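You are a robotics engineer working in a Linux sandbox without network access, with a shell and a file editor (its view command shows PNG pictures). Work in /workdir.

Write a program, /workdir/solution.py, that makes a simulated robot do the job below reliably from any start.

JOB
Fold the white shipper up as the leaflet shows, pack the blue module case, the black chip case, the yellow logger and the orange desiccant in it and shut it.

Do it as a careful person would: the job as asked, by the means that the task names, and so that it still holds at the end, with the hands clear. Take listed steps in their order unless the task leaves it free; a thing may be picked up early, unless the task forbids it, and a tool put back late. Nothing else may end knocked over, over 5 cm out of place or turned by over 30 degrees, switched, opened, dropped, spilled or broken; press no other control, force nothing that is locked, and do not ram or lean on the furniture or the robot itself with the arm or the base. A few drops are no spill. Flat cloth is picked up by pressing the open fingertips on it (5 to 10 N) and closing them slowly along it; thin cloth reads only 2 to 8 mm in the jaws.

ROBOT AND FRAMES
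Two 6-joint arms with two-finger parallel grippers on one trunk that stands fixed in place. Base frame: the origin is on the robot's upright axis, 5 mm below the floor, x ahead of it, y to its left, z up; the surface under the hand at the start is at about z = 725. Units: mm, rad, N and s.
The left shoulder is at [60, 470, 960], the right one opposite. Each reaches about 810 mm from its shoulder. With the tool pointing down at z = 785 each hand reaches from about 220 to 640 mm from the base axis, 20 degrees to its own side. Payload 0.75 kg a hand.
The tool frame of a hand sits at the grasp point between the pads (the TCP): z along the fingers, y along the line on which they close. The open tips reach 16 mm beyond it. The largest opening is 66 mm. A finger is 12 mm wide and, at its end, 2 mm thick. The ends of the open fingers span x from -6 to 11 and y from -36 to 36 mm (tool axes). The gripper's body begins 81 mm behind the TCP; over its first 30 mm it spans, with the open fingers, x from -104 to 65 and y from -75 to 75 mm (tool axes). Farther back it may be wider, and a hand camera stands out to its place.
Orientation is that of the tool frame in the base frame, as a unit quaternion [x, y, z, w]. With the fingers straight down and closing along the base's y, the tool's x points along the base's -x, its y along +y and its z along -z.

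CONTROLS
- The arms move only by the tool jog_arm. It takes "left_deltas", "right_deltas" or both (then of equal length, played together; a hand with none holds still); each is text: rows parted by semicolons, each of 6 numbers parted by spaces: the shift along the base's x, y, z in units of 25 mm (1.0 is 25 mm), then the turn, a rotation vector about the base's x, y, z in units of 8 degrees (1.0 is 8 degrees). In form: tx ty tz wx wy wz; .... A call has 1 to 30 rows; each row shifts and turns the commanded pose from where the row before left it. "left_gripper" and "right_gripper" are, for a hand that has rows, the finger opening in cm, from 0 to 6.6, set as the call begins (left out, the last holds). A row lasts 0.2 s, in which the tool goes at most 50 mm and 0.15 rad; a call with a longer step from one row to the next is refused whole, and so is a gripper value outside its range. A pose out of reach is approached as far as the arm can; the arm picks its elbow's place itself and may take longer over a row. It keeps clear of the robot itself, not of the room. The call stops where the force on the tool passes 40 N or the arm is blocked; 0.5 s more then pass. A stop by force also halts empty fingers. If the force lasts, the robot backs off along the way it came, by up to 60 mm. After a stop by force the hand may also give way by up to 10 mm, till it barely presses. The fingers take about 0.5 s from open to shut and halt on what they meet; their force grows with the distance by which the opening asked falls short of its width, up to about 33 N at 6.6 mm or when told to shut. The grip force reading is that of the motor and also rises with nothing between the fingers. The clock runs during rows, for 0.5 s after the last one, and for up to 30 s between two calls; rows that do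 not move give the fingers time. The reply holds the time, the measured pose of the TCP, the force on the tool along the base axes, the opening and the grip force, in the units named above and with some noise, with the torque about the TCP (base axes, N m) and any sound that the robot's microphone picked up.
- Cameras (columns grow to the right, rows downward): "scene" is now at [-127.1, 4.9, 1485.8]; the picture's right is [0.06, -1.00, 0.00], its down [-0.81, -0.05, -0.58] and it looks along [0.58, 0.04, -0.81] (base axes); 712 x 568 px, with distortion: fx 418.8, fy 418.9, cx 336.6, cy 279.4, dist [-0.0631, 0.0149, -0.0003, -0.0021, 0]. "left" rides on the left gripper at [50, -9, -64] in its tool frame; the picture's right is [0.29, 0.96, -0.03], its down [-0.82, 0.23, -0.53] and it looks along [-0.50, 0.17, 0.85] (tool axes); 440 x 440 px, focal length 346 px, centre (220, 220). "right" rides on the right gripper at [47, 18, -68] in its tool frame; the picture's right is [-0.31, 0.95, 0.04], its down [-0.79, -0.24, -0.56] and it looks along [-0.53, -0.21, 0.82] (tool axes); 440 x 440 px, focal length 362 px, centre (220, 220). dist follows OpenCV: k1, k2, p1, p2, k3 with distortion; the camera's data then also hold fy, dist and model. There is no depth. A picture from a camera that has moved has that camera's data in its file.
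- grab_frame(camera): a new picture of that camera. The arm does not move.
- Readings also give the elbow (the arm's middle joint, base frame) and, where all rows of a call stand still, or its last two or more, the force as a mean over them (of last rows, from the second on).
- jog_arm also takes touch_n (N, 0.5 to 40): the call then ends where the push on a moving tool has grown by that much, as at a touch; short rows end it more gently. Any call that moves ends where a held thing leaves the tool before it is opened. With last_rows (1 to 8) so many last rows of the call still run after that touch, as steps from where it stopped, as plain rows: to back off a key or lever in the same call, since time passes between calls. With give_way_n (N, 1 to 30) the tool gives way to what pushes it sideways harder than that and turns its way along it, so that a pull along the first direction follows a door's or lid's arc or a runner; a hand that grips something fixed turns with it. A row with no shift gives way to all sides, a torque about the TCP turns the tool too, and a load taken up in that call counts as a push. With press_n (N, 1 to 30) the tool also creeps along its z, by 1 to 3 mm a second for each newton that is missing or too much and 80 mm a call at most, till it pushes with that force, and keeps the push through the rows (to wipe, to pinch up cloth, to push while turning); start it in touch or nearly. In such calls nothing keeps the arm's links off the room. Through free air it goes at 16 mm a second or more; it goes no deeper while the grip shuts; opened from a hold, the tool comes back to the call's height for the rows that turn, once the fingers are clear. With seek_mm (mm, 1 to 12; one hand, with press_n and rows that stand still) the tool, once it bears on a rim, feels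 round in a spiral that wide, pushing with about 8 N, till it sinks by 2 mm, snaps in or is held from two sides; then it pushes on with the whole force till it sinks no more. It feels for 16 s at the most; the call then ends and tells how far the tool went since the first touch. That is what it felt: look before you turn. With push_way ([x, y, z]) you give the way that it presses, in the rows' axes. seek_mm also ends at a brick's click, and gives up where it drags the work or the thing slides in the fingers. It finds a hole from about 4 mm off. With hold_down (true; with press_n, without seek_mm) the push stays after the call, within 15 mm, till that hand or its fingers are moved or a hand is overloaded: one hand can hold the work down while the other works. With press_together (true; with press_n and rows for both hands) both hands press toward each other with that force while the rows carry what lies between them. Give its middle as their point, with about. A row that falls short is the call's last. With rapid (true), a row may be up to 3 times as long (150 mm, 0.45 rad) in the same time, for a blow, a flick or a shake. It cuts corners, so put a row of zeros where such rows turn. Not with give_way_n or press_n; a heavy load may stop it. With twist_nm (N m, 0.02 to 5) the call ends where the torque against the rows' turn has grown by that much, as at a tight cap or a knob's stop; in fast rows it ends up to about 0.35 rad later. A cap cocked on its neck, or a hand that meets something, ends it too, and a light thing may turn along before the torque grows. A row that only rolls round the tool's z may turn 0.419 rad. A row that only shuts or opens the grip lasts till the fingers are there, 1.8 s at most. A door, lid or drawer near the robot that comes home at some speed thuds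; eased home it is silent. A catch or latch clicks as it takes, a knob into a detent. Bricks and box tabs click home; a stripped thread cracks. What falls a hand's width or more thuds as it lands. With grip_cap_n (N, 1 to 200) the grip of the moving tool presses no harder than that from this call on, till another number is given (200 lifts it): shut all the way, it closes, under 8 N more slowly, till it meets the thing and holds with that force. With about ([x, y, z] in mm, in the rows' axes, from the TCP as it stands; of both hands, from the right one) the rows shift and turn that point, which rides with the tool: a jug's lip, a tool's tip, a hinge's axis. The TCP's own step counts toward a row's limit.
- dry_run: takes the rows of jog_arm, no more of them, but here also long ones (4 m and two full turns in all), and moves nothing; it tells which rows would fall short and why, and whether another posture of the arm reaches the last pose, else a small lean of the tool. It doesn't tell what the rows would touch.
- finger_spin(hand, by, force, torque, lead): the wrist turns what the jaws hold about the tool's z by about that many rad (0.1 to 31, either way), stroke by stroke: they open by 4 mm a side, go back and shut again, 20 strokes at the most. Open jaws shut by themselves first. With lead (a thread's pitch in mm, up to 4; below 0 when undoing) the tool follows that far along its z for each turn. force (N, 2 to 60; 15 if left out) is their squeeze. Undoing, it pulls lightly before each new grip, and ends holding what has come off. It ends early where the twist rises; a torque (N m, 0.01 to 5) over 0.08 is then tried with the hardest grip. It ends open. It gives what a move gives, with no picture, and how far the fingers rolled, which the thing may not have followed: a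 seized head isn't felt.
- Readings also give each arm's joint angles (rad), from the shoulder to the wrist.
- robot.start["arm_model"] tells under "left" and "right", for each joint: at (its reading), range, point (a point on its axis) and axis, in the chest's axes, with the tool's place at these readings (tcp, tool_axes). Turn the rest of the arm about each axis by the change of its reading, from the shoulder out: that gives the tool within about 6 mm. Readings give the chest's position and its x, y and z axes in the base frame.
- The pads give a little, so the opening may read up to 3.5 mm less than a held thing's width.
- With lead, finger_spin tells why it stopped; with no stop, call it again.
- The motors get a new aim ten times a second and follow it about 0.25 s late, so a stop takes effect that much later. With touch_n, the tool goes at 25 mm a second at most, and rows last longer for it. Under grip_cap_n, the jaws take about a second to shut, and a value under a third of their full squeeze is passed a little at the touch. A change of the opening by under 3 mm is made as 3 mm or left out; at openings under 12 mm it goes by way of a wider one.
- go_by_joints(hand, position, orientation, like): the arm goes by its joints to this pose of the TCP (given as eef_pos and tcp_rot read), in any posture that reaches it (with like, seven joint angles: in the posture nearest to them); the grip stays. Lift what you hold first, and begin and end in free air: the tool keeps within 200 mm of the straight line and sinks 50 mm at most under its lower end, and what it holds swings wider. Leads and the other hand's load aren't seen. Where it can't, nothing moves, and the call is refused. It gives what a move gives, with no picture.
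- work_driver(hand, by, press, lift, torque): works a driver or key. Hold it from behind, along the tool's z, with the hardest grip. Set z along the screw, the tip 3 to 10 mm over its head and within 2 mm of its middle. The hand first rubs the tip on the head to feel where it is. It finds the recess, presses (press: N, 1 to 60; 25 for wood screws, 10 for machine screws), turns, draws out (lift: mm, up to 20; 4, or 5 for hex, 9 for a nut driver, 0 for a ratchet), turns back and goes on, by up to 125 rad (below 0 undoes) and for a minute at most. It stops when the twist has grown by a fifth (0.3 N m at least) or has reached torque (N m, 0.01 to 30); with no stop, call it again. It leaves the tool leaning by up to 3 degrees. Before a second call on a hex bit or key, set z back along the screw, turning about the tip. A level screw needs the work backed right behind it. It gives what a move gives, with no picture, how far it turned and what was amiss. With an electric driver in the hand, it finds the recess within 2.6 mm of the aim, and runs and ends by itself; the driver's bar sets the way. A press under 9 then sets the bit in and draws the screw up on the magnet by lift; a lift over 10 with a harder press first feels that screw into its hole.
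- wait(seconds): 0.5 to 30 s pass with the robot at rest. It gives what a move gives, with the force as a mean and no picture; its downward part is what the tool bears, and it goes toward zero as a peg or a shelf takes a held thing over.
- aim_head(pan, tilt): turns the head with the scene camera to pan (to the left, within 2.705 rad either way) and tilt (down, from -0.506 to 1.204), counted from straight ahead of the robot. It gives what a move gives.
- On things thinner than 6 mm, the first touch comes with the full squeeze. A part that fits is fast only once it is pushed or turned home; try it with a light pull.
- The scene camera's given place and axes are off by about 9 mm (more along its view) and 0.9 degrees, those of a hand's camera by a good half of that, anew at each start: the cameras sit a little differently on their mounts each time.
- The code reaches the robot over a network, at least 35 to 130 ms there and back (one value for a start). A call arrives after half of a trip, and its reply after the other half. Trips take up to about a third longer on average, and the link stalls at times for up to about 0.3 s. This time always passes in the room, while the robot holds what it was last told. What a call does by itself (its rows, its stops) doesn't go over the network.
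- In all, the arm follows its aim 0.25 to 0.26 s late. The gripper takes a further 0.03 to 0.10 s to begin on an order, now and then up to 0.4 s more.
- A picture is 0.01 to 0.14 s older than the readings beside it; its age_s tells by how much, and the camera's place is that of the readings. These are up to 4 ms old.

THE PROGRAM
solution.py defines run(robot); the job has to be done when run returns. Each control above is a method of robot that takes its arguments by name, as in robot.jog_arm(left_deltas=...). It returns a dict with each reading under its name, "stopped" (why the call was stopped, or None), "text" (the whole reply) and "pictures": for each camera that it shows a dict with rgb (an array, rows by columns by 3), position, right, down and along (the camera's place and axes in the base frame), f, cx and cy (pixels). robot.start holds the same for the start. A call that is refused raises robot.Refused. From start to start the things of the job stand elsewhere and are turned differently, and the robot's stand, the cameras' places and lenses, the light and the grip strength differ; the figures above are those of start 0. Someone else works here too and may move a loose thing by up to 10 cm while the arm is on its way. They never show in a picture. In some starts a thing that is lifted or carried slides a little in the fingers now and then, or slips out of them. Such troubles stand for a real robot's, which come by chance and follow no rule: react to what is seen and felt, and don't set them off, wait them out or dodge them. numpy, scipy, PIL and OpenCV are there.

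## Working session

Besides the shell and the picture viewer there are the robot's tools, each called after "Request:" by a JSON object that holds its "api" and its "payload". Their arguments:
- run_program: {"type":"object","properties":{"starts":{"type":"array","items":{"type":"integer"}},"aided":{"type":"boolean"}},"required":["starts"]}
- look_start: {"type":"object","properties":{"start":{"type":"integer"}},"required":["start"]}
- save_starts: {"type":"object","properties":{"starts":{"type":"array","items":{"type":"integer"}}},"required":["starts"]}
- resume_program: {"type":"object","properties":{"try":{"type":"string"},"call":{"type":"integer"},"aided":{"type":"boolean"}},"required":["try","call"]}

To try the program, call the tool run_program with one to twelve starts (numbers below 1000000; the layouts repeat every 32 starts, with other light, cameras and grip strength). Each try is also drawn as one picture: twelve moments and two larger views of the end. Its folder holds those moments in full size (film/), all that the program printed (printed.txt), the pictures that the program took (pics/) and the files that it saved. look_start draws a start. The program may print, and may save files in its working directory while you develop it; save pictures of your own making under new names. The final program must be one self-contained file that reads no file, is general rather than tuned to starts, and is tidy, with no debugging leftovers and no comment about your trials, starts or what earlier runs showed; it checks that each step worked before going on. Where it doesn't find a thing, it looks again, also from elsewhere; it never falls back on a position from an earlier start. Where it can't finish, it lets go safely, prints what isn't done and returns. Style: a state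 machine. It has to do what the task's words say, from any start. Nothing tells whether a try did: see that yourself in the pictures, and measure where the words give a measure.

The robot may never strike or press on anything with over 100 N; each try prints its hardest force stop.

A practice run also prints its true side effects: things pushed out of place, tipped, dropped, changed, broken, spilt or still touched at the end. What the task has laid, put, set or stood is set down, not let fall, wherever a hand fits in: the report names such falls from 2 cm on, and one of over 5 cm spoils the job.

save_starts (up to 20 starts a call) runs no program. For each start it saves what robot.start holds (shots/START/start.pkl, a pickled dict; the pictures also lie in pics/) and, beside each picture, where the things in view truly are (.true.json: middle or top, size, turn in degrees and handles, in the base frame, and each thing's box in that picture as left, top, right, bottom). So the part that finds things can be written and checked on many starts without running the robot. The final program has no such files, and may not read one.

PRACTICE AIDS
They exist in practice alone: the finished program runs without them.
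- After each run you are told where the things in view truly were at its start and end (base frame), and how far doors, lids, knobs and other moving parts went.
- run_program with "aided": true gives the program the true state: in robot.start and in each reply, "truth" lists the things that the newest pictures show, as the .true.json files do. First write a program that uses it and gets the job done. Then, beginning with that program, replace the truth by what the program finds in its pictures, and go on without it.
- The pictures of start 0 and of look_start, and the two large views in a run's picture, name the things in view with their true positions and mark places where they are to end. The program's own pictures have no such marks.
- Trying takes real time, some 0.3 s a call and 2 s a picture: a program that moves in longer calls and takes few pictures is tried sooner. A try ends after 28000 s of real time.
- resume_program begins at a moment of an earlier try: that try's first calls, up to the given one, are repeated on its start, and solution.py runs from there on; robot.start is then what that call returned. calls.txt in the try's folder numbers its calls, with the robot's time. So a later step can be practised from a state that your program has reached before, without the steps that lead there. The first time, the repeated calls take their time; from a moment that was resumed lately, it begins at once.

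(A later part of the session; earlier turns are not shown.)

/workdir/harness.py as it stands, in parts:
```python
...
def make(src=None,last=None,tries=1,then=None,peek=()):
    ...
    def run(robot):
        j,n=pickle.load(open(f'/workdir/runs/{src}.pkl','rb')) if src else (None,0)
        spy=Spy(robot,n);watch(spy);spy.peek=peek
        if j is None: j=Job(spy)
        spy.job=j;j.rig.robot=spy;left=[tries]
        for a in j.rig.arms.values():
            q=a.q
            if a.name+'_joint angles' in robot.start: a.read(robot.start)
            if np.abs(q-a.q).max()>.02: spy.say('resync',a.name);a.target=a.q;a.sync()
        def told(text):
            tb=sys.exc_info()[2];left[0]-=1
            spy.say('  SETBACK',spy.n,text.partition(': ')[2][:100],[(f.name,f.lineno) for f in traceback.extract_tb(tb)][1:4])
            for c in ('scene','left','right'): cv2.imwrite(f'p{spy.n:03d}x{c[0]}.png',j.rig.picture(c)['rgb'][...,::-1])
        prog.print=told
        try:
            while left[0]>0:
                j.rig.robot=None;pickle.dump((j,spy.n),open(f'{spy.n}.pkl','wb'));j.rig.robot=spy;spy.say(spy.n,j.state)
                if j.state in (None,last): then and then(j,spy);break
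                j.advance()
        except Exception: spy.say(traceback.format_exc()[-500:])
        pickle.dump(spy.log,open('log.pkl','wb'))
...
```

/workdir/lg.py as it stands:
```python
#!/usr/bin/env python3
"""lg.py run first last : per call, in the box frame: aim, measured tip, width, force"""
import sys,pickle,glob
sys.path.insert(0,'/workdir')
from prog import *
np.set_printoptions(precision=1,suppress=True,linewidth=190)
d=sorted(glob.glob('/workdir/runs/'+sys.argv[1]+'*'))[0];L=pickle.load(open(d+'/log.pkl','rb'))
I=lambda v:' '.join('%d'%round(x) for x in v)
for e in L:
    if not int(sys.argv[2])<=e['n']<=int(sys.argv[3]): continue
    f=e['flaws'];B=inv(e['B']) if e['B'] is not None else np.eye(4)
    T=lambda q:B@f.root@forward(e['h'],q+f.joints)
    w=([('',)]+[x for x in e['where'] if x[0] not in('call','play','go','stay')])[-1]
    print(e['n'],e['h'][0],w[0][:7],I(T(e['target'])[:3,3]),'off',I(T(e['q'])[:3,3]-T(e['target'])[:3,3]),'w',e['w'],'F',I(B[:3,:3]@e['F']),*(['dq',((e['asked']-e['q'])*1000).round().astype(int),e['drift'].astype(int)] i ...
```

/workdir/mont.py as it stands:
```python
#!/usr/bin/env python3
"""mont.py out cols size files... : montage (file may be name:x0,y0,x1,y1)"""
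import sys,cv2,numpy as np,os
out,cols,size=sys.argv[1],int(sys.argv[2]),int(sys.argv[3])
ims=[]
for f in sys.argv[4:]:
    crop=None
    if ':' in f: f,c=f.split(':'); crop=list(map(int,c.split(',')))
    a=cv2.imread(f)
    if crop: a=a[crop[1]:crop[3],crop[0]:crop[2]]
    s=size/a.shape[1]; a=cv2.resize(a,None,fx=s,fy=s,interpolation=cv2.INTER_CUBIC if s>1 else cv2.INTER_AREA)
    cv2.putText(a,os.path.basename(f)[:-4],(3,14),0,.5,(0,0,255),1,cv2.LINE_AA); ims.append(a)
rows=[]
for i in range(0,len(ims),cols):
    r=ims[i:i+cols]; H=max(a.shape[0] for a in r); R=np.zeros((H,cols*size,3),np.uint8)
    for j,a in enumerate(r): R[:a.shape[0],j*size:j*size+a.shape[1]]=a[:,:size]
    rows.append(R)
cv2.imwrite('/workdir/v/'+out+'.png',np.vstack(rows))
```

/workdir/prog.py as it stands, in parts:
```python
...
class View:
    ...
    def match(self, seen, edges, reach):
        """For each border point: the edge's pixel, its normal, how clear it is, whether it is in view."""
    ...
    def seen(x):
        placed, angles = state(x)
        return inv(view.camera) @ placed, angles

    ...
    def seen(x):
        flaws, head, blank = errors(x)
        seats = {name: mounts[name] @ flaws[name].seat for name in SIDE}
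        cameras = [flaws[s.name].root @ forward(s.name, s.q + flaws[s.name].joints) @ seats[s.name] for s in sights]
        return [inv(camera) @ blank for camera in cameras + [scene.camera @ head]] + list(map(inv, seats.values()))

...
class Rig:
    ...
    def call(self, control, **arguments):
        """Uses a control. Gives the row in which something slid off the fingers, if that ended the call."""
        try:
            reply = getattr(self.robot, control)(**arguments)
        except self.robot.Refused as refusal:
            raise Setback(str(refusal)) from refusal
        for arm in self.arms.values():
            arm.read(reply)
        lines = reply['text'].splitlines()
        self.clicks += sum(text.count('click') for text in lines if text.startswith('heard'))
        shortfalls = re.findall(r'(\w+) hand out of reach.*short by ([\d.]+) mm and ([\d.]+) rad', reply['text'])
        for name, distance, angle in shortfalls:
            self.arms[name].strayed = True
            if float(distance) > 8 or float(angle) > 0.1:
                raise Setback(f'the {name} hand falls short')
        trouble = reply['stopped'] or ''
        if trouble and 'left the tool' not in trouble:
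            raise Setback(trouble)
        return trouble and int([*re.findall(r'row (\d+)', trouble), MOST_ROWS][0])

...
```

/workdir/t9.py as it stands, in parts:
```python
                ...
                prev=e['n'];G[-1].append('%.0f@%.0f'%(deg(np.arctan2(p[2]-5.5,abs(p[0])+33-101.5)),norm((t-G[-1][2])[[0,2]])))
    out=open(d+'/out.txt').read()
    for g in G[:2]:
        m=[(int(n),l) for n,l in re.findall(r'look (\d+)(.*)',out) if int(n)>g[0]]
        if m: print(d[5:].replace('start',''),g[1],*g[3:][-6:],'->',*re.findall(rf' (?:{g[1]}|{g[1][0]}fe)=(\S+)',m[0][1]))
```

Request:
{"api": "run_program", "payload": {"starts": [4,10,29,17,18,22], "aided": true}}

```text
start 4: the program ran to its end; ended at 1000 s after 415 calls; force stops 2, the hardest at 40 N; side effects: shipper front is still touched; shipper inner is still touched; shipper left side is still touched; picture: runs/111_start4/film.png
truly, at the start (base frame, mm): white shipper middle [457.0, -125.0, 727.0], turned 35.0 degrees; blue module case middle [607.0, -408.0, 733.0], turned 83.0 degrees; white shipper inside top [456.0, -124.0, 728.0], turned 35.0 degrees; black chip case middle [489.0, 293.0, 734.0], turned -96.0 degrees; yellow logger middle [392.0, 414.0, 734.0], turned -62.0 degrees; orange desiccant middle [303.0, -411.0, 735.0], turned 161.0 degrees; white shipper lid middle [331.0, 52.0, 727.0], turned to 0.0 degrees (shut 90.0, open 0.0); white shipper lid flap middle [273.0, 135.0, 727.0], turned to 0.0 degrees (shut 90.0, open 0.0); white shipper right lid wing middle [424.0, 122.0, 727.0], turned to 0.0 degrees (shut 90.0, open 0.0); white shipper back wall middle [393.0, -34.0, 727.0], turned to -0.0 degrees (shut 90.0, open 0.0); white shipper left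 lid wing middle [235.0, -12.0, 727.0], turned to 0.0 degrees (shut 90.0, open 0.0); white shipper left side middle [354.0, -198.0, 727.0], turned to 0.0 degrees (shut 90.0, open 0.0); white shipper right back ear middle [496.0, 38.0, 727.0], turned to 0.0 degrees (shut 90.0, open 0.0); white shipper left front ear middle [419.0, -290.0, 727.0], turned to -0.0 degrees (shut 90.0, open 0.0); white shipper left back ear middle [290.0, -108.0, 727.0], turned to 0.0 degrees (shut 90.0, open 0.0); white shipper front wall middle [521.0, -216.0, 727.0], turned to -0.0 degrees (shut 90.0, open 0.0)
truly, at the end (base frame, mm): white shipper middle [429.0, -59.0, 731.0], turned 1.0 degrees; blue module case middle [607.0, -408.0, 733.0], turned 83.0 degrees; yellow logger middle [392.0, 414.0, 734.0], turned -62.0 degrees; orange desiccant middle [303.0, -411.0, 735.0], turned 161.0 degrees; white shipper inner wall middle [429.0, -140.0, 757.0], turned to 96.3 degrees (shut 90.0, open 0.0); white shipper front wall middle [429.0, -146.0, 756.0], turned to 89.6 degrees (shut 90.0, open 0.0); white shipper wall top middle [428.0, -143.0, 780.0], turned to 84.2 degrees (shut 90.0, open 0.0); white shipper left side middle [327.0, -61.0, 751.0], turned to 91.6 degrees (shut 90.0, open 0.0); white shipper right side middle [529.0, -58.0, 760.0], turned to 90.0 degrees (shut 90.0, open 0.0); white shipper back wall middle [427.0, 52.0, 731.0], turned to 0.6 degrees (shut 90.0, open 0.0); white shipper right back ear middle [546.0, 47.0, 761.0], turned to -40.4 degrees (shut 90.0, open 0.0); white shipper lid middle [426.0, 158.0, 732.0], turned to 0.0 degrees (shut 90.0, open 0.0); white shipper left lid wing middle [310.0, 159.0, 728.0], turned to 0.6 degrees (shut 90.0, open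 0.0); white shipper right lid wing middle [541.0, 163.0, 738.0], turned to 0.1 degrees (shut 90.0, open 0.0); shipper leaflet middle [721.0, 160.0, 858.0], turned -90.0 degrees; white shipper lid flap middle [424.0, 259.0, 734.0], turned to 0.1 degrees (shut 90.0, open 0.0)
truly, parts that move: white shipper lid turns from 90 (shut) to 0 (open) degrees: 0 at the start, -0.1 to 0.4 on the way, 0 at the end; white shipper lid flap turns from 90 (shut) to 0 (open) degrees: 0 at the start, 0 to 0.1 on the way, 0.1 at the end; white shipper right lid wing turns from 90 (shut) to 0 (open) degrees: 0 at the start, 0 to 0.1 on the way, 0.1 at the end; white shipper back wall turns from 90 (shut) to 0 (open) degrees: -0 at the start, -1.4 to 1.1 on the way, 0.6 at the end; white shipper left lid wing turns from 90 (shut) to 0 (open) degrees: 0 at the start, 0 to 0.6 on the way, 0.6 at the end; white shipper left side turns from 90 (shut) to 0 (open) degrees: 0 at the start, 0 to 158.6 on the way, 91.6 at the end; white shipper right back ear turns from 90 (shut) to 0 (open) degrees: 0 at the start, -76.1 to 0.5 on the way, -40.4 at the end; white shipper left front ear turns from 90 (shut) to 0 (open) degrees: -0 at the start, -71.7 to 147.3 on the way, 89.6 at the end

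start 10: the program ran to its end; ended at 837 s after 351 calls; force stops 1, the hardest at 40 N; side effects: shipper inner is still touched; picture: runs/111_start10/film.png
truly, at the start (base frame, mm): white shipper middle [477.0, 22.0, 716.0], turned 179.0 degrees; blue module case middle [531.0, 472.0, 723.0], turned 70.0 degrees; white shipper inside top [477.0, 20.0, 717.0], turned 179.0 degrees; black chip case middle [321.0, -405.0, 723.0], turned -74.0 degrees; yellow logger middle [259.0, -496.0, 723.0], turned -22.0 degrees; orange desiccant middle [506.0, 309.0, 724.0], turned 175.0 degrees; white shipper right front ear middle [353.0, 136.0, 716.0], turned to -0.0 degrees (shut 90.0, open 0.0); white shipper wall top middle [479.0, 161.0, 716.0], turned to -0.0 degrees (shut 90.0, open 0.0); white shipper front wall middle [479.0, 133.0, 716.0], turned to -0.0 degrees (shut 90.0, open 0.0); white shipper inner wall middle [480.0, 188.0, 716.0], turned to -0.0 degrees (shut 90.0, open 0.0); white shipper right side middle [351.0, 24.0, 716.0], turned to 0.0 degrees (shut 90.0, open 0.0); white shipper right lid wing middle [357.0, -197.0, 716.0], turned to 0.0 degrees (shut 90.0, open 0.0); white shipper lid middle [473.0, -196.0, 716.0], turned to 0.0 degrees (shut 90.0, open 0.0); white shipper right back ear middle [349.0, -87.0, 716.0], turned to 0.0 degrees (shut 90.0, open 0.0); white shipper left front ear middle [605.0, 132.0, 716.0], turned to -0.0 degrees (shut 90.0, open 0.0); white shipper lid flap middle [471.0, -297.0, 716.0], turned to 0.0 degrees (shut 90.0, open 0.0)
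truly, at the end (base frame, mm): white shipper middle [420.0, 63.0, 716.0], turned -179.0 degrees; blue module case middle [531.0, 472.0, 723.0], turned 70.0 degrees; black chip case middle [321.0, -405.0, 723.0], turned -74.0 degrees; yellow logger middle [259.0, -496.0, 723.0], turned -22.0 degrees; orange desiccant middle [414.0, 436.0, 724.0], turned 174.0 degrees; white shipper right front ear middle [347.0, 146.0, 740.0], turned to 89.8 degrees (shut 90.0, open 0.0); white shipper inner wall middle [419.0, 153.0, 763.0], turned to 50.0 degrees (shut 90.0, open 0.0); white shipper wall top middle [419.0, 179.0, 757.0], turned to 70.2 degrees (shut 90.0, open 0.0); white shipper front wall middle [419.0, 165.0, 735.0], turned to 50.8 degrees (shut 90.0, open 0.0); white shipper right side middle [319.0, 62.0, 740.0], turned to 90.0 degrees (shut 90.0, open 0.0); white shipper left side middle [522.0, 64.0, 740.0], turned to 89.6 degrees (shut 90.0, open 0.0); white shipper left back ear middle [495.0, -21.0, 740.0], turned to 86.1 degrees (shut 90.0, open 0.0); white shipper back wall middle [421.0, -48.0, 716.0], turned to -0.1 degrees (shut 90.0, open 0.0); white shipper lid middle [423.0, -154.0, 716.0], turned to 0.1 degrees (shut 90.0, open 0.0); white shipper right lid wing middle [307.0, -159.0, 716.0], turned to 0.1 degrees (shut 90.0, open 0.0); white shipper left lid wing middle [539.0, -156.0, 716.0], turned to 0.5 degrees (shut 90.0, open 0.0)
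truly, parts that move: white shipper right front ear turns from 90 (shut) to 0 (open) degrees: -0 at the start, -41.8 to 131.3 on the way, 89.8 at the end; white shipper wall top turns from 90 (shut) to 0 (open) degrees: -0 at the start, -0 to 94.6 on the way, 70.2 at the end; white shipper front wall turns from 90 (shut) to 0 (open) degrees: -0 at the start, -0.2 to 90.1 on the way, 50.8 at the end; white shipper inner wall turns from 90 (shut) to 0 (open) degrees: -0 at the start, -1.2 to 86.3 on the way, 50 at the end; white shipper right side turns from 90 (shut) to 0 (open) degrees: 0 at the start, 0 to 149.9 on the way, 90 at the end; white shipper right lid wing turns from 90 (shut) to 0 (open) degrees: 0 at the start, 0 to 0.1 on the way, 0.1 at the end; white shipper lid turns from 90 (shut) to 0 (open) degrees: 0 at the start, -0.1 to 2.1 on the way, 0.1 at the end; white shipper right back ear turns from 90 (shut) to 0 (open) degrees: 0 at the start, -41.7 to 144.8 on the way, 85.8 at the end

start 29: the program ran to its end; ended at 938 s after 427 calls; force stops 0; side effects: none; picture: runs/111_start29/film.png
truly, at the start (base frame, mm): white shipper middle [366.0, -42.0, 730.0], turned 36.0 degrees; blue module case middle [474.0, 364.0, 737.0], turned 166.0 degrees; white shipper inside top [365.0, -41.0, 732.0], turned 36.0 degrees; black chip case middle [536.0, -277.0, 738.0], turned 38.0 degrees; yellow logger middle [450.0, -350.0, 738.0], turned 145.0 degrees; orange desiccant middle [280.0, 401.0, 738.0], turned 120.0 degrees; white shipper left side middle [263.0, -116.0, 730.0], turned to 0.0 degrees (shut 90.0, open 0.0); white shipper front wall middle [431.0, -132.0, 730.0], turned to -0.0 degrees (shut 90.0, open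 0.0); white shipper left front ear middle [330.0, -207.0, 730.0], turned to -0.0 degrees (shut 90.0, open 0.0); white shipper wall top middle [447.0, -155.0, 730.0], turned to -0.0 degrees (shut 90.0, open 0.0); white shipper inner wall middle [463.0, -177.0, 730.0], turned to -0.0 degrees (shut 90.0, open 0.0); white shipper back wall middle [300.0, 48.0, 730.0], turned to -0.0 degrees (shut 90.0, open 0.0); white shipper right lid wing middle [330.0, 204.0, 730.0], turned to 0.0 degrees (shut 90.0, open 0.0); white shipper right side middle [468.0, 32.0, 730.0], turned to 0.0 degrees (shut 90.0, open 0.0); white shipper lid middle [238.0, 134.0, 730.0], turned to -0.0 degrees (shut 90.0, open 0.0); white shipper right back ear middle [403.0, 121.0, 730.0], turned to 0.0 degrees (shut 90.0, open 0.0)
truly, at the end (base frame, mm): white shipper middle [411.0, -55.0, 730.0], turned 1.0 degrees; blue module case middle [417.0, 463.0, 737.0], turned 150.0 degrees; white shipper inside top [411.0, -53.0, 732.0], turned 1.0 degrees; black chip case middle [419.0, -456.0, 738.0], turned 30.0 degrees; yellow logger middle [450.0, -350.0, 738.0], turned 145.0 degrees; orange desiccant middle [280.0, 401.0, 738.0], turned 120.0 degrees; white shipper lid flap middle [405.0, 264.0, 731.0], turned to 0.7 degrees (shut 90.0, open 0.0); white shipper inner wall middle [414.0, -194.0, 768.0], turned to 56.5 degrees (shut 90.0, open 0.0); white shipper wall top middle [414.0, -192.0, 742.0], turned to 24.4 degrees (shut 90.0, open 0.0); white shipper left front ear middle [340.0, -145.0, 755.0], turned to 79.5 degrees (shut 90.0, open 0.0); white shipper front wall middle [413.0, -165.0, 735.0], turned to 10.8 degrees (shut 90.0, open 0.0); white shipper left lid wing middle [291.0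, 164.0, 730.0], turned to 0.2 degrees (shut 90.0, open 0.0); white shipper lid middle [407.0, 163.0, 730.0], turned to 0.0 degrees (shut 90.0, open 0.0); white shipper right front ear middle [485.0, -140.0, 754.0], turned to 82.7 degrees (shut 90.0, open 0.0); white shipper right lid wing middle [523.0, 168.0, 730.0], turned to 0.0 degrees (shut 90.0, open 0.0); white shipper left side middle [309.0, -57.0, 755.0], turned to 89.0 degrees (shut 90.0, open 0.0)
truly, parts that move: white shipper left side turns from 90 (shut) to 0 (open) degrees: 0 at the start, 0 to 148.5 on the way, 89 at the end; white shipper front wall turns from 90 (shut) to 0 (open) degrees: -0 at the start, -2.9 to 91.3 on the way, 10.8 at the end; white shipper left front ear turns from 90 (shut) to 0 (open) degrees: -0 at the start, -35.4 to 134.3 on the way, 79.5 at the end; white shipper wall top turns from 90 (shut) to 0 (open) degrees: -0 at the start, -0.1 to 97.2 on the way, 24.4 at the end; white shipper inner wall turns from 90 (shut) to 0 (open) degrees: -0 at the start, -1.2 to 97.3 on the way, 56.5 at the end; white shipper back wall turns from 90 (shut) to 0 (open) degrees: -0 at the start, -1.9 to 2.2 on the way, -0 at the end; white shipper right lid wing turns from 90 (shut) to 0 (open) degrees: 0 at the start, 0 to 0 on the way, 0 at the end; white shipper right side turns from 90 (shut) to 0 (open) degrees: 0 at the start, 0 to 157.8 on the way, 90.9 at the end

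start 17: the program ran to its end; ended at 728 s after 314 calls; force stops 1, the hardest at 40 N; side effects: shipper inner is still touched; picture: runs/111_start17/film.png
truly, at the start (base frame, mm): white shipper middle [423.0, -8.0, 712.0], turned -3.0 degrees; blue module case middle [681.0, -298.0, 720.0], turned -11.0 degrees; white shipper inside top [424.0, -6.0, 714.0], turned -3.0 degrees; black chip case middle [409.0, 381.0, 720.0], turned 117.0 degrees; yellow logger middle [619.0, 363.0, 721.0], turned -29.0 degrees; orange desiccant middle [530.0, -361.0, 721.0], turned 20.0 degrees; white shipper lid middle [435.0, 209.0, 712.0], turned to 0.0 degrees (shut 90.0, open 0.0); white shipper left lid wing middle [320.0, 219.0, 712.0], turned to 0.0 degrees (shut 90.0, open 0.0); white shipper back wall middle [429.0, 104.0, 712.0], turned to -0.0 degrees (shut 90.0, open 0.0); white shipper left back ear middle [304.0, 110.0, 712.0], turned to 0.0 degrees (shut 90.0, open 0.0); white shipper lid flap middle [441.0, 311.0, 712.0], turned to 0.0 degrees (shut 90.0, open 0.0); white shipper left front ear middle [292.0, -113.0, 712.0], turned to -0.0 degrees (shut 90.0, open 0.0); white shipper right lid wing middle [551.0, 206.0, 712.0], turned to 0.0 degrees (shut 90.0, open 0.0); white shipper front wall middle [417.0, -119.0, 712.0], turned to -0.0 degrees (shut 90.0, open 0.0); white shipper wall top middle [416.0, -146.0, 712.0], turned to -0.0 degrees (shut 90.0, open 0.0); white shipper inner wall middle [414.0, -174.0, 712.0], turned to -0.0 degrees (shut 90.0, open 0.0)
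truly, at the end (base frame, mm): white shipper middle [419.0, -51.0, 713.0], turned 3.0 degrees; blue module case middle [681.0, -298.0, 720.0], turned -11.0 degrees; black chip case middle [423.0, 489.0, 720.0], turned 150.0 degrees; yellow logger middle [619.0, 363.0, 721.0], turned -29.0 degrees; orange desiccant middle [530.0, -361.0, 721.0], turned 20.0 degrees; white shipper left front ear middle [351.0, -139.0, 737.0], turned to 87.7 degrees (shut 90.0, open 0.0); white shipper inner wall middle [424.0, -141.0, 760.0], turned to 47.4 degrees (shut 90.0, open 0.0); white shipper wall top middle [425.0, -167.0, 753.0], turned to 71.9 degrees (shut 90.0, open 0.0); white shipper front wall middle [424.0, -153.0, 731.0], turned to 50.3 degrees (shut 90.0, open 0.0); white shipper left side middle [318.0, -56.0, 737.0], turned to 89.9 degrees (shut 90.0, open 0.0); white shipper right side middle [520.0, -46.0, 737.0], turned to 90.0 degrees (shut 90.0, open 0.0); white shipper left back ear middle [341.0, 31.0, 737.0], turned to 85.4 degrees (shut 90.0, open 0.0); white shipper right back ear middle [489.0, 37.0, 737.0], turned to 87.1 degrees (shut 90.0, open 0.0); white shipper back wall middle [413.0, 60.0, 713.0], turned to -0.1 degrees (shut 90.0, open 0.0); white shipper lid middle [408.0, 166.0, 713.0], turned to 0.1 degrees (shut 90.0, open 0.0); white shipper left lid wing middle [292.0, 164.0, 713.0], turned to 0.0 degrees (shut 90.0, open 0.0)
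truly, parts that move: white shipper lid turns from 90 (shut) to 0 (open) degrees: 0 at the start, 0 to 1.2 on the way, 0.1 at the end; white shipper left lid wing turns from 90 (shut) to 0 (open) degrees: 0 at the start, 0 to 0 on the way, 0 at the end; white shipper back wall turns from 90 (shut) to 0 (open) degrees: -0 at the start, -0.4 to 0.9 on the way, -0.1 at the end; white shipper left back ear turns from 90 (shut) to 0 (open) degrees: 0 at the start, -42.2 to 144.1 on the way, 85.4 at the end; white shipper lid flap turns from 90 (shut) to 0 (open) degrees: 0 at the start, 0 to 0 on the way, -0 at the end; white shipper left front ear turns from 90 (shut) to 0 (open) degrees: -0 at the start, -42.2 to 141.2 on the way, 87.7 at the end; white shipper right lid wing turns from 90 (shut) to 0 (open) degrees: 0 at the start, 0 to 0 on the way, 0 at the end; white shipper front wall turns from 90 (shut) to 0 (open) degrees: -0 at the start, -0 to 90.8 on the way, 50.3 at the end

start 18: the program ran to its end; ended at 878 s after 391 calls; force stops 2, the hardest at 40 N; side effects: shipper inner is still touched; picture: runs/111_start18/film.png
truly, at the start (base frame, mm): white shipper middle [418.0, -39.0, 729.0], turned 19.0 degrees; blue module case middle [283.0, -306.0, 737.0], turned -154.0 degrees; white shipper inside top [418.0, -37.0, 731.0], turned 19.0 degrees; black chip case middle [374.0, 347.0, 737.0], turned 28.0 degrees; yellow logger middle [580.0, -325.0, 737.0], turned 108.0 degrees; orange desiccant middle [272.0, 447.0, 738.0], turned -30.0 degrees; white shipper left front ear middle [335.0, -186.0, 729.0], turned to -0.0 degrees (shut 90.0, open 0.0); white shipper left side middle [299.0, -79.0, 729.0], turned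 to 0.0 degrees (shut 90.0, open 0.0); white shipper lid middle [349.0, 167.0, 729.0], turned to 0.0 degrees (shut 90.0, open 0.0); white shipper front wall middle [454.0, -145.0, 729.0], turned to -0.0 degrees (shut 90.0, open 0.0); white shipper left lid wing middle [238.0, 133.0, 729.0], turned to 0.0 degrees (shut 90.0, open 0.0); white shipper wall top middle [462.0, -171.0, 729.0], turned to -0.0 degrees (shut 90.0, open 0.0); white shipper inner wall middle [471.0, -197.0, 729.0], turned to -0.0 degrees (shut 90.0, open 0.0); white shipper back wall middle [383.0, 66.0, 729.0], turned to -0.0 degrees (shut 90.0, open 0.0); white shipper lid flap middle [317.0, 263.0, 729.0], turned to 0.0 degrees (shut 90.0, open 0.0); white shipper left back ear middle [264.0, 26.0, 729.0], turned to 0.0 degrees (shut 90.0, open 0.0)
truly, at the end (base frame, mm): white shipper middle [421.0, -47.0, 730.0], turned 5.0 degrees; blue module case middle [428.0, -427.0, 737.0], turned -150.0 degrees; black chip case middle [419.0, 464.0, 737.0], turned 31.0 degrees; yellow logger middle [580.0, -325.0, 737.0], turned 108.0 degrees; orange desiccant middle [272.0, 447.0, 738.0], turned -30.0 degrees; white shipper left front ear middle [357.0, -137.0, 753.0], turned to 87.7 degrees (shut 90.0, open 0.0); white shipper inner wall middle [430.0, -137.0, 777.0], turned to 53.4 degrees (shut 90.0, open 0.0); white shipper right front ear middle [501.0, -124.0, 753.0], turned to 87.7 degrees (shut 90.0, open 0.0); white shipper wall top middle [432.0, -162.0, 770.0], turned to 67.2 degrees (shut 90.0, open 0.0); white shipper front wall middle [431.0, -149.0, 748.0], turned to 51.0 degrees (shut 90.0, open 0.0); white shipper left side middle [321.0, -56.0, 754.0], turned to 90.5 degrees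 (shut 90.0, open 0.0); white shipper right side middle [522.0, -38.0, 754.0], turned to 90.6 degrees (shut 90.0, open 0.0); white shipper left back ear middle [340.0, 31.0, 754.0], turned to 86.1 degrees (shut 90.0, open 0.0); white shipper back wall middle [411.0, 64.0, 730.0], turned to -0.6 degrees (shut 90.0, open 0.0); white shipper lid middle [402.0, 170.0, 729.0], turned to 0.0 degrees (shut 90.0, open 0.0); white shipper left lid wing middle [286.0, 162.0, 730.0], turned to 0.7 degrees (shut 90.0, open 0.0)
truly, parts that move: white shipper left front ear turns from 90 (shut) to 0 (open) degrees: -0 at the start, -30.5 to 132.4 on the way, 87.7 at the end; white shipper left side turns from 90 (shut) to 0 (open) degrees: 0 at the start, 0 to 147.3 on the way, 90.5 at the end; white shipper lid turns from 90 (shut) to 0 (open) degrees: 0 at the start, 0 to 1.2 on the way, 0 at the end; white shipper front wall turns from 90 (shut) to 0 (open) degrees: -0 at the start, -0 to 90.7 on the way, 51 at the end; white shipper left lid wing turns from 90 (shut) to 0 (open) degrees: 0 at the start, 0 to 0.7 on the way, 0.7 at the end; white shipper wall top turns from 90 (shut) to 0 (open) degrees: -0 at the start, -0 to 95 on the way, 67.2 at the end; white shipper inner wall turns from 90 (shut) to 0 (open) degrees: -0 at the start, -0.4 to 109.9 on the way, 53.4 at the end; white shipper back wall turns from 90 (shut) to 0 (open) degrees: -0 at the start, -0.6 to 1.1 on the way, -0.6 at the end

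start 22: the program ran to its end; ended at 1283 s after 503 calls; force stops 0; side effects: none; picture: runs/111_start22/film.png
truly, at the start (base frame, mm): white shipper middle [434.0, 6.0, 714.0], turned 1.0 degrees; blue module case middle [434.0, -275.0, 721.0], turned -175.0 degrees; white shipper inside top [434.0, 8.0, 715.0], turned 1.0 degrees; black chip case middle [538.0, 377.0, 721.0], turned 21.0 degrees; yellow logger middle [424.0, -370.0, 721.0], turned 70.0 degrees; orange desiccant middle [252.0, 133.0, 722.0], turned -121.0 degrees; white shipper back wall middle [433.0, 117.0, 714.0], turned to -0.0 degrees (shut 90.0, open 0.0); white shipper lid middle [431.0, 223.0, 714.0], turned to 0.0 degrees (shut 90.0, open 0.0); white shipper left back ear middle [307.0, 115.0, 714.0], turned to 0.0 degrees (shut 90.0, open 0.0); white shipper left lid wing middle [315.0, 225.0, 714.0], turned to 0.0 degrees (shut 90.0, open 0.0); white shipper lid flap middle [430.0, 325.0, 714.0], turned to 0.0 degrees (shut 90.0, open 0.0); white shipper left side middle [308.0, 4.0, 714.0], turned to 0.0 degrees (shut 90.0, open 0.0); white shipper right lid wing middle [547.0, 228.0, 714.0], turned to 0.0 degrees (shut 90.0, open 0.0); white shipper right back ear middle [559.0, 118.0, 714.0], turned to 0.0 degrees (shut 90.0, open 0.0); white shipper left front ear middle [309.0, -108.0, 714.0], turned to -0.0 degrees (shut 90.0, open 0.0); white shipper wall top middle [436.0, -133.0, 714.0], turned to -0.0 degrees (shut 90.0, open 0.0)
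truly, at the end (base frame, mm): black chip case middle [442.0, 31.0, 724.0], turned -178.0 degrees
truly, parts that move: white shipper back wall turns from 90 (shut) to 0 (open) degrees: -0 at the start, -0 to 90.5 on the way, 88.1 at the end; white shipper lid turns from 90 (shut) to 0 (open) degrees: 0 at the start, -2.4 to 94.2 on the way, 94.2 at the end; white shipper left back ear turns from 90 (shut) to 0 (open) degrees: 0 at the start, -27.6 to 146.2 on the way, 89.5 at the end; white shipper left lid wing turns from 90 (shut) to 0 (open) degrees: 0 at the start, 0 to 142.6 on the way, 87.9 at the end; white shipper lid flap turns from 90 (shut) to 0 (open) degrees: 0 at the start, 0 to 119 on the way, 85.6 at the end; white shipper left side turns from 90 (shut) to 0 (open) degrees: 0 at the start, 0 to 146.1 on the way, 89.6 at the end; white shipper right lid wing turns from 90 (shut) to 0 (open) degrees: 0 at the start, 0 to 146 on the way, 87.9 at the end; white shipper right back ear turns from 90 (shut) to 0 (open) degrees: 0 at the start, -68.5 to 149.9 on the way, 89.5 at the end
```

```bash
cd /workdir && cat > oo.py <<'E'
#!/usr/bin/env python3
"""oo.py [NNN]: only the notable lines of out.txt: setbacks, stops, misreads >12 deg, lifts"""
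import sys,glob,re,os
p=sys.argv[1] if len(sys.argv)>1 else sorted(os.listdir('/workdir/runs'))[-1][:3]
for d in sorted(glob.glob(f'/workdir/runs/{p}*')):
    o=[];seen=set();state=''
    for l in open(d+'/out.txt'):
        l=l.rstrip()
        if re.match(r'\d+ ',l):
            state=l.split()[1]
            if state not in('survey','clear','recover'): o.append('|'+l.replace(' ','')[:7])
        elif m:=re.match(r'  look (\d+)(.*)',l):
            bad=[f'{n}={a}/{b}' for n,a,b in re.findall(r'(\w+)=(-?\d+)/(-?\d+)',m[2]) if abs(int(a)-int(b))>14 and (n,a) not in seen and not seen.add((n,a))]
            bad+=[s for s in re.findall(r' (0\.\d\d) ',m[2]+' ') if float(s)<.75]+[s for s in re.findall(r'\[.*\]',m[2]) if max(abs(float(x)) for x in s[1:-1].split())>6]
            if bad: o.append('L'+m[1]+':'+','.join(bad))
        elif 'SETBACK' in l: o.append('\n   '+re.sub(r"stopped in |; the commanded.*?(?= \[)|[()']",'',l.strip())[:130])
        elif '!!' in l: o.append('!'+l.split()[1]+('slid' if 'left the tool' in l else 'ck'*l.count('click') if 'click' in l else l[l.index('[')+2:][:50]))
        elif l.startswith('  item'):
            if 'None' in l: o.append(l.strip())
        elif not l.startswith('  pk'): o.append(l[:100])
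    print('==',d[14:],*o)
E
chmod +x oo.py; ./oo.py
```

```text
== 111_start10 |60squar |76sides |136ears |184fron 
   SETBACK 229 the front wall does not come up [front_wall, 1575] |247squa |258fron L273:iw=26/2 |273lock 
   SETBACK 289 the inner wall does not go down [lock, 1606] L306:wt=93/55,iw=12/49 |320squa |331lock !348stopped in row 3 (left hand): the force on the too 
   SETBACK 348 row 3 left hand: the force on the tool passed its limit at 40 N the readings are from  [lock, 1601, go, 879, play, 876
== 111_start17 |74squar |90sides |135ears L149:ffe=95/78 |183fron 
   SETBACK 213 the front wall does not come up [front_wall, 1575] |231squa |242fron L257:wt=21/47,iw=20/2 |257lock 
   SETBACK 273 the inner wall does not go down [lock, 1606] L290:wt=94/56 |291squa |293lock !311stopped in row 1 (right hand): the force on the to 
   SETBACK 311 row 1 right hand: the force on the tool passed its limit at 40 N the readings are from [lock, 1601, go, 879, play, 876
== 111_start18 |87squar |103side |169squa |189ears |243fron L273:wt=19/45,iw=25/2 |273lock 
   SETBACK 289 the inner wall does not go down [lock, 1606] L306:wt=90/70 |307squa |318lock !342stopped in row 3 (left hand): the force on the too 
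   SETBACK 342 row 3 left hand: the force on the tool passed its limit at 40 N the readings are from  [lock, 1607, press, 918, play,  L359:fw=87/52,wt=86/53,iw=111/64 |360squa L364:0.71 |371lock !388stopped in row 3 (right hand): the force on the to 
   SETBACK 388 row 3 right hand: the force on the tool passed its limit at 40 N the readings are from [lock, 1601, go, 879, play, 876
== 111_start22 
   SETBACK 66 the blue module case is not in the jaws [clear, 1479, transfer, 1369] |123squa |139side L189:fbe=-15/-36 |189ears |229fron |259lock !274slid !282ckck |290wing |383back L410:0.71 |410squa L412:l=13/-2,fw=64/87,nw=67/85 L421:nw=57/85 |421pack |477shut |503None
== 111_start29 |74squar |104side L168:fbe=-15/-37 |168ears |208fron |242squa |253lock 
   SETBACK 275 the inner wall does not go down [lock, 1606] L292:wt=91/57,iw=6/40 |293squa |304lock 
   SETBACK 343 the tabs did not click home [lock, 1621] |374squa L385:fw=87/11,wt=89/24,iw=90/57 |385lock 
   SETBACK 424 the tabs did not click home [lock, 1621]
== 111_start4 |72squar |102side L185:fbe=-15/-43 |189squa |209ears L266:fbe=99/-40 |269fron L299:wt=28/49,iw=23/2 |299lock 
   SETBACK 315 the inner wall does not go down [lock, 1606] |333squa |344lock !353ckck !368stopped in row 3 (left hand): the force on the too 
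   SETBACK 368 row 3 left hand: the force on the tool passed its limit at 40 N the readings are from  [lock, 1607, press, 918, play,  |386squa |388lock !412stopped in row 3 (left hand): the force on the too 
   SETBACK 412 row 3 left hand: the force on the tool passed its limit at 40 N the readings are from  [lock, 1607, press, 918, play, 
```

```bash
cd /workdir; ./lg.py 111_start17 259 273 | cut -c1-80 | grep -v " l [rl][ia]"; echo;  ./lg.py 104_start5 303 322 | cut -c1-80| grep " r "; grep -h "wt=" runs/111_start{22,17,10}/out.txt runs/104_start5/out.txt | cut -c1-70; d=runs/111_start17;  ./mont.py b 3 330 $d/p273xs.png:280,160,500,380 $d/p273xl.png $d/p273xr.png
```

```text
259 r lock 38 -166 72 off -2 2 0 w 56.1 F 2 1 3
260 r lock 38 -79 56 off 1 -1 3 w 55.8 F -9 -9 5
263 l lock -56 -95 82 off -1 0 3 w 0.0 F -3 7 3
265 l press -56 -95 57 off 3 0 3 w 0.0 F 0 -3 21
266 l press -56 -95 60 off 4 9 -10 w 0.0 F 0 -6 16
267 r lock 38 -83 36 off 1 5 3 w 56.4 F 6 6 8
268 r lock 38 -79 28 off -1 7 1 w 38.1 F -4 -2 6
269 r lock 38 -81 22 off -3 8 0 w 27.5 F 4 5 7
270 r lock 38 -83 19 off -4 10 1 w 20.7 F 7 9 11
272 l lock -56 -95 60 off 3 9 -9 w 0.0 F 4 -3 -6
273 r lock 38 -85 21 off -5 7 1 w 18.4 F 9 9 -4

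303 r lock 38 -166 72 off 0 2 0 w 56.2 F 2 0 2
304 r lock 38 -79 56 off 4 -1 1 w 55.8 F -6 -8 4
311 r lock 38 -83 36 off 3 1 0 w 56.2 F 3 2 10
312 r lock 38 -79 28 off 1 6 2 w 38.2 F -4 -1 8
313 r lock 38 -81 22 off 1 6 2 w 25.4 F 3 1 4
316 r lock 38 -81 22 off -2 3 -2 w 25.0 F -1 -1 6
317 r lock 38 -83 19 off -4 3 -3 w 16.4 F -2 -1 1
320 r lock 38 -83 19 off -4 2 -5 w 16.4 F -2 1 3
  look 244 wt=19/18
  look 259 0.85 fw=52/52 wt=19/22 iw=34/29
  look 305 wt=90/81 fw=8/8 nw=32/33
  look 320 wt=90/81 fw=12/11 nw=52/53
  look 335 wt=90/81 fw=25/22 nw=52/53
  look 350 wt=90/81 iw=90/98 f=41/45
  look 412 0.75 wt=80/91 l=13/-2 f=43/56 fw=64/87 nw=67/85
  look 421 wt=79/91 fw=64/87 ns=90 nw=57/85
  look 198 wt=23/26 ffe=95/78
  look 213 fw=-0/0 wt=22/27 iw=4 ffe=95/78
  look 257 fw=52/47 wt=21/47 iw=20/2 ffe=95/82
  look 290 fw=50 wt=94/56 iw=8 fs=87 ffe=97 ns=92 nfe=91
  look 199 wt=7/9
  look 214 wt=28/28
  look 229 fw=-1/0 wt=20/28 iw=9
  look 273 0.85 fw=48/47 wt=35/48 iw=26/2 nfe=76/85
  look 306 fw=49/52 wt=93/55 iw=12/49 fs=87 ffe=97 ns=93 nfe=88/86
  look 331 wt=93/55 iw=12/49 ns=94/90
  look 271 fw=3/0 wt=0/25
  look 292 fw=38/17 wt=0/26
  look 301 fw=56/52 wt=19/27 iw=26/24[ WARN:0@0.047] global loadsave.cpp:275 findDecoder imread_('runs/111_start17/p273xl.png'): can't open/read file: check file path/integrity
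Traceback (most recent call last):
  File "/workdir/./mont.py", line 11, in <module>
    s=size/a.shape[1]; a=cv2.resize(a,None,fx=s,fy=s,interpolation=cv2.INTER_CUBIC if s>1 else cv2.INTER_AREA)
           ^^^^^^^
AttributeError: 'NoneType' object has no attribute 'shape'
```

View /workdir/v/b.png

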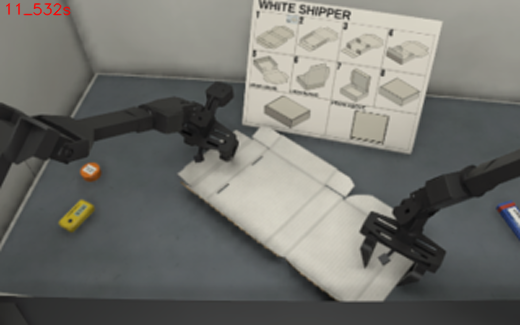

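```bash
cd /workdir && d=runs/111_start17;  ./mont.py b 3 330 $d/p274xs.png:280,160,500,380 $d/p275xl.png $d/p276xr.png; ./lg.py 111_start17 205 211 | grep " r " | cut -c1-80
```

```text
205 r travel 0 -186 72 off 1 -2 0 w 29.9 F -6 -2 2
206 r land 0 -185 11 off 2 -3 1 w 29.9 F -4 -2 4
207 r front_w 0 -32 57 off 0 -10 30 w 29.9 F -6 -4 3
208 r front_w 0 -32 57 off -1 -2 0 w 29.9 F -5 -3 3
210 r front_w 0 -108 85 off 0 -2 2 w 29.9 F 7 4 -4
211 r rise 0 -108 135 off 0 -2 0 w 29.9 F -1 0 -5[ WARN:0@0.009] global loadsave.cpp:275 findDecoder imread_('runs/111_start17/p274xs.png'): can't open/read file: check file path/integrity
Traceback (most recent call last):
  File "/workdir/./mont.py", line 10, in <module>
    if crop: a=a[crop[1]:crop[3],crop[0]:crop[2]]
               ~^^^^^^^^^^^^^^^^^^^^^^^^^^^^^^^^^
TypeError: 'NoneType' object is not subscriptable
```

View /workdir/v/b.png

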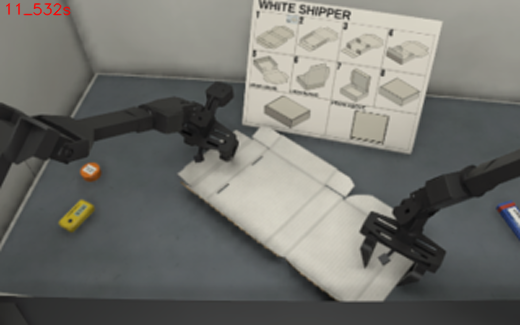

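```bash
cd /workdir && d=runs/111_start17; ls $d/p27*x*; ./mont.py b 3 330 $d/p27*xs.png:280,160,500,380 2>/dev/null; ./mont.py b 3 330 $(ls $d/p27*xs.png):280,160,500,380 $d/p27*xl.png $d/p27*xr.png
```

```text
runs/111_start17/p273xs.png
runs/111_start17/p274xl.png
runs/111_start17/p275xr.png
```

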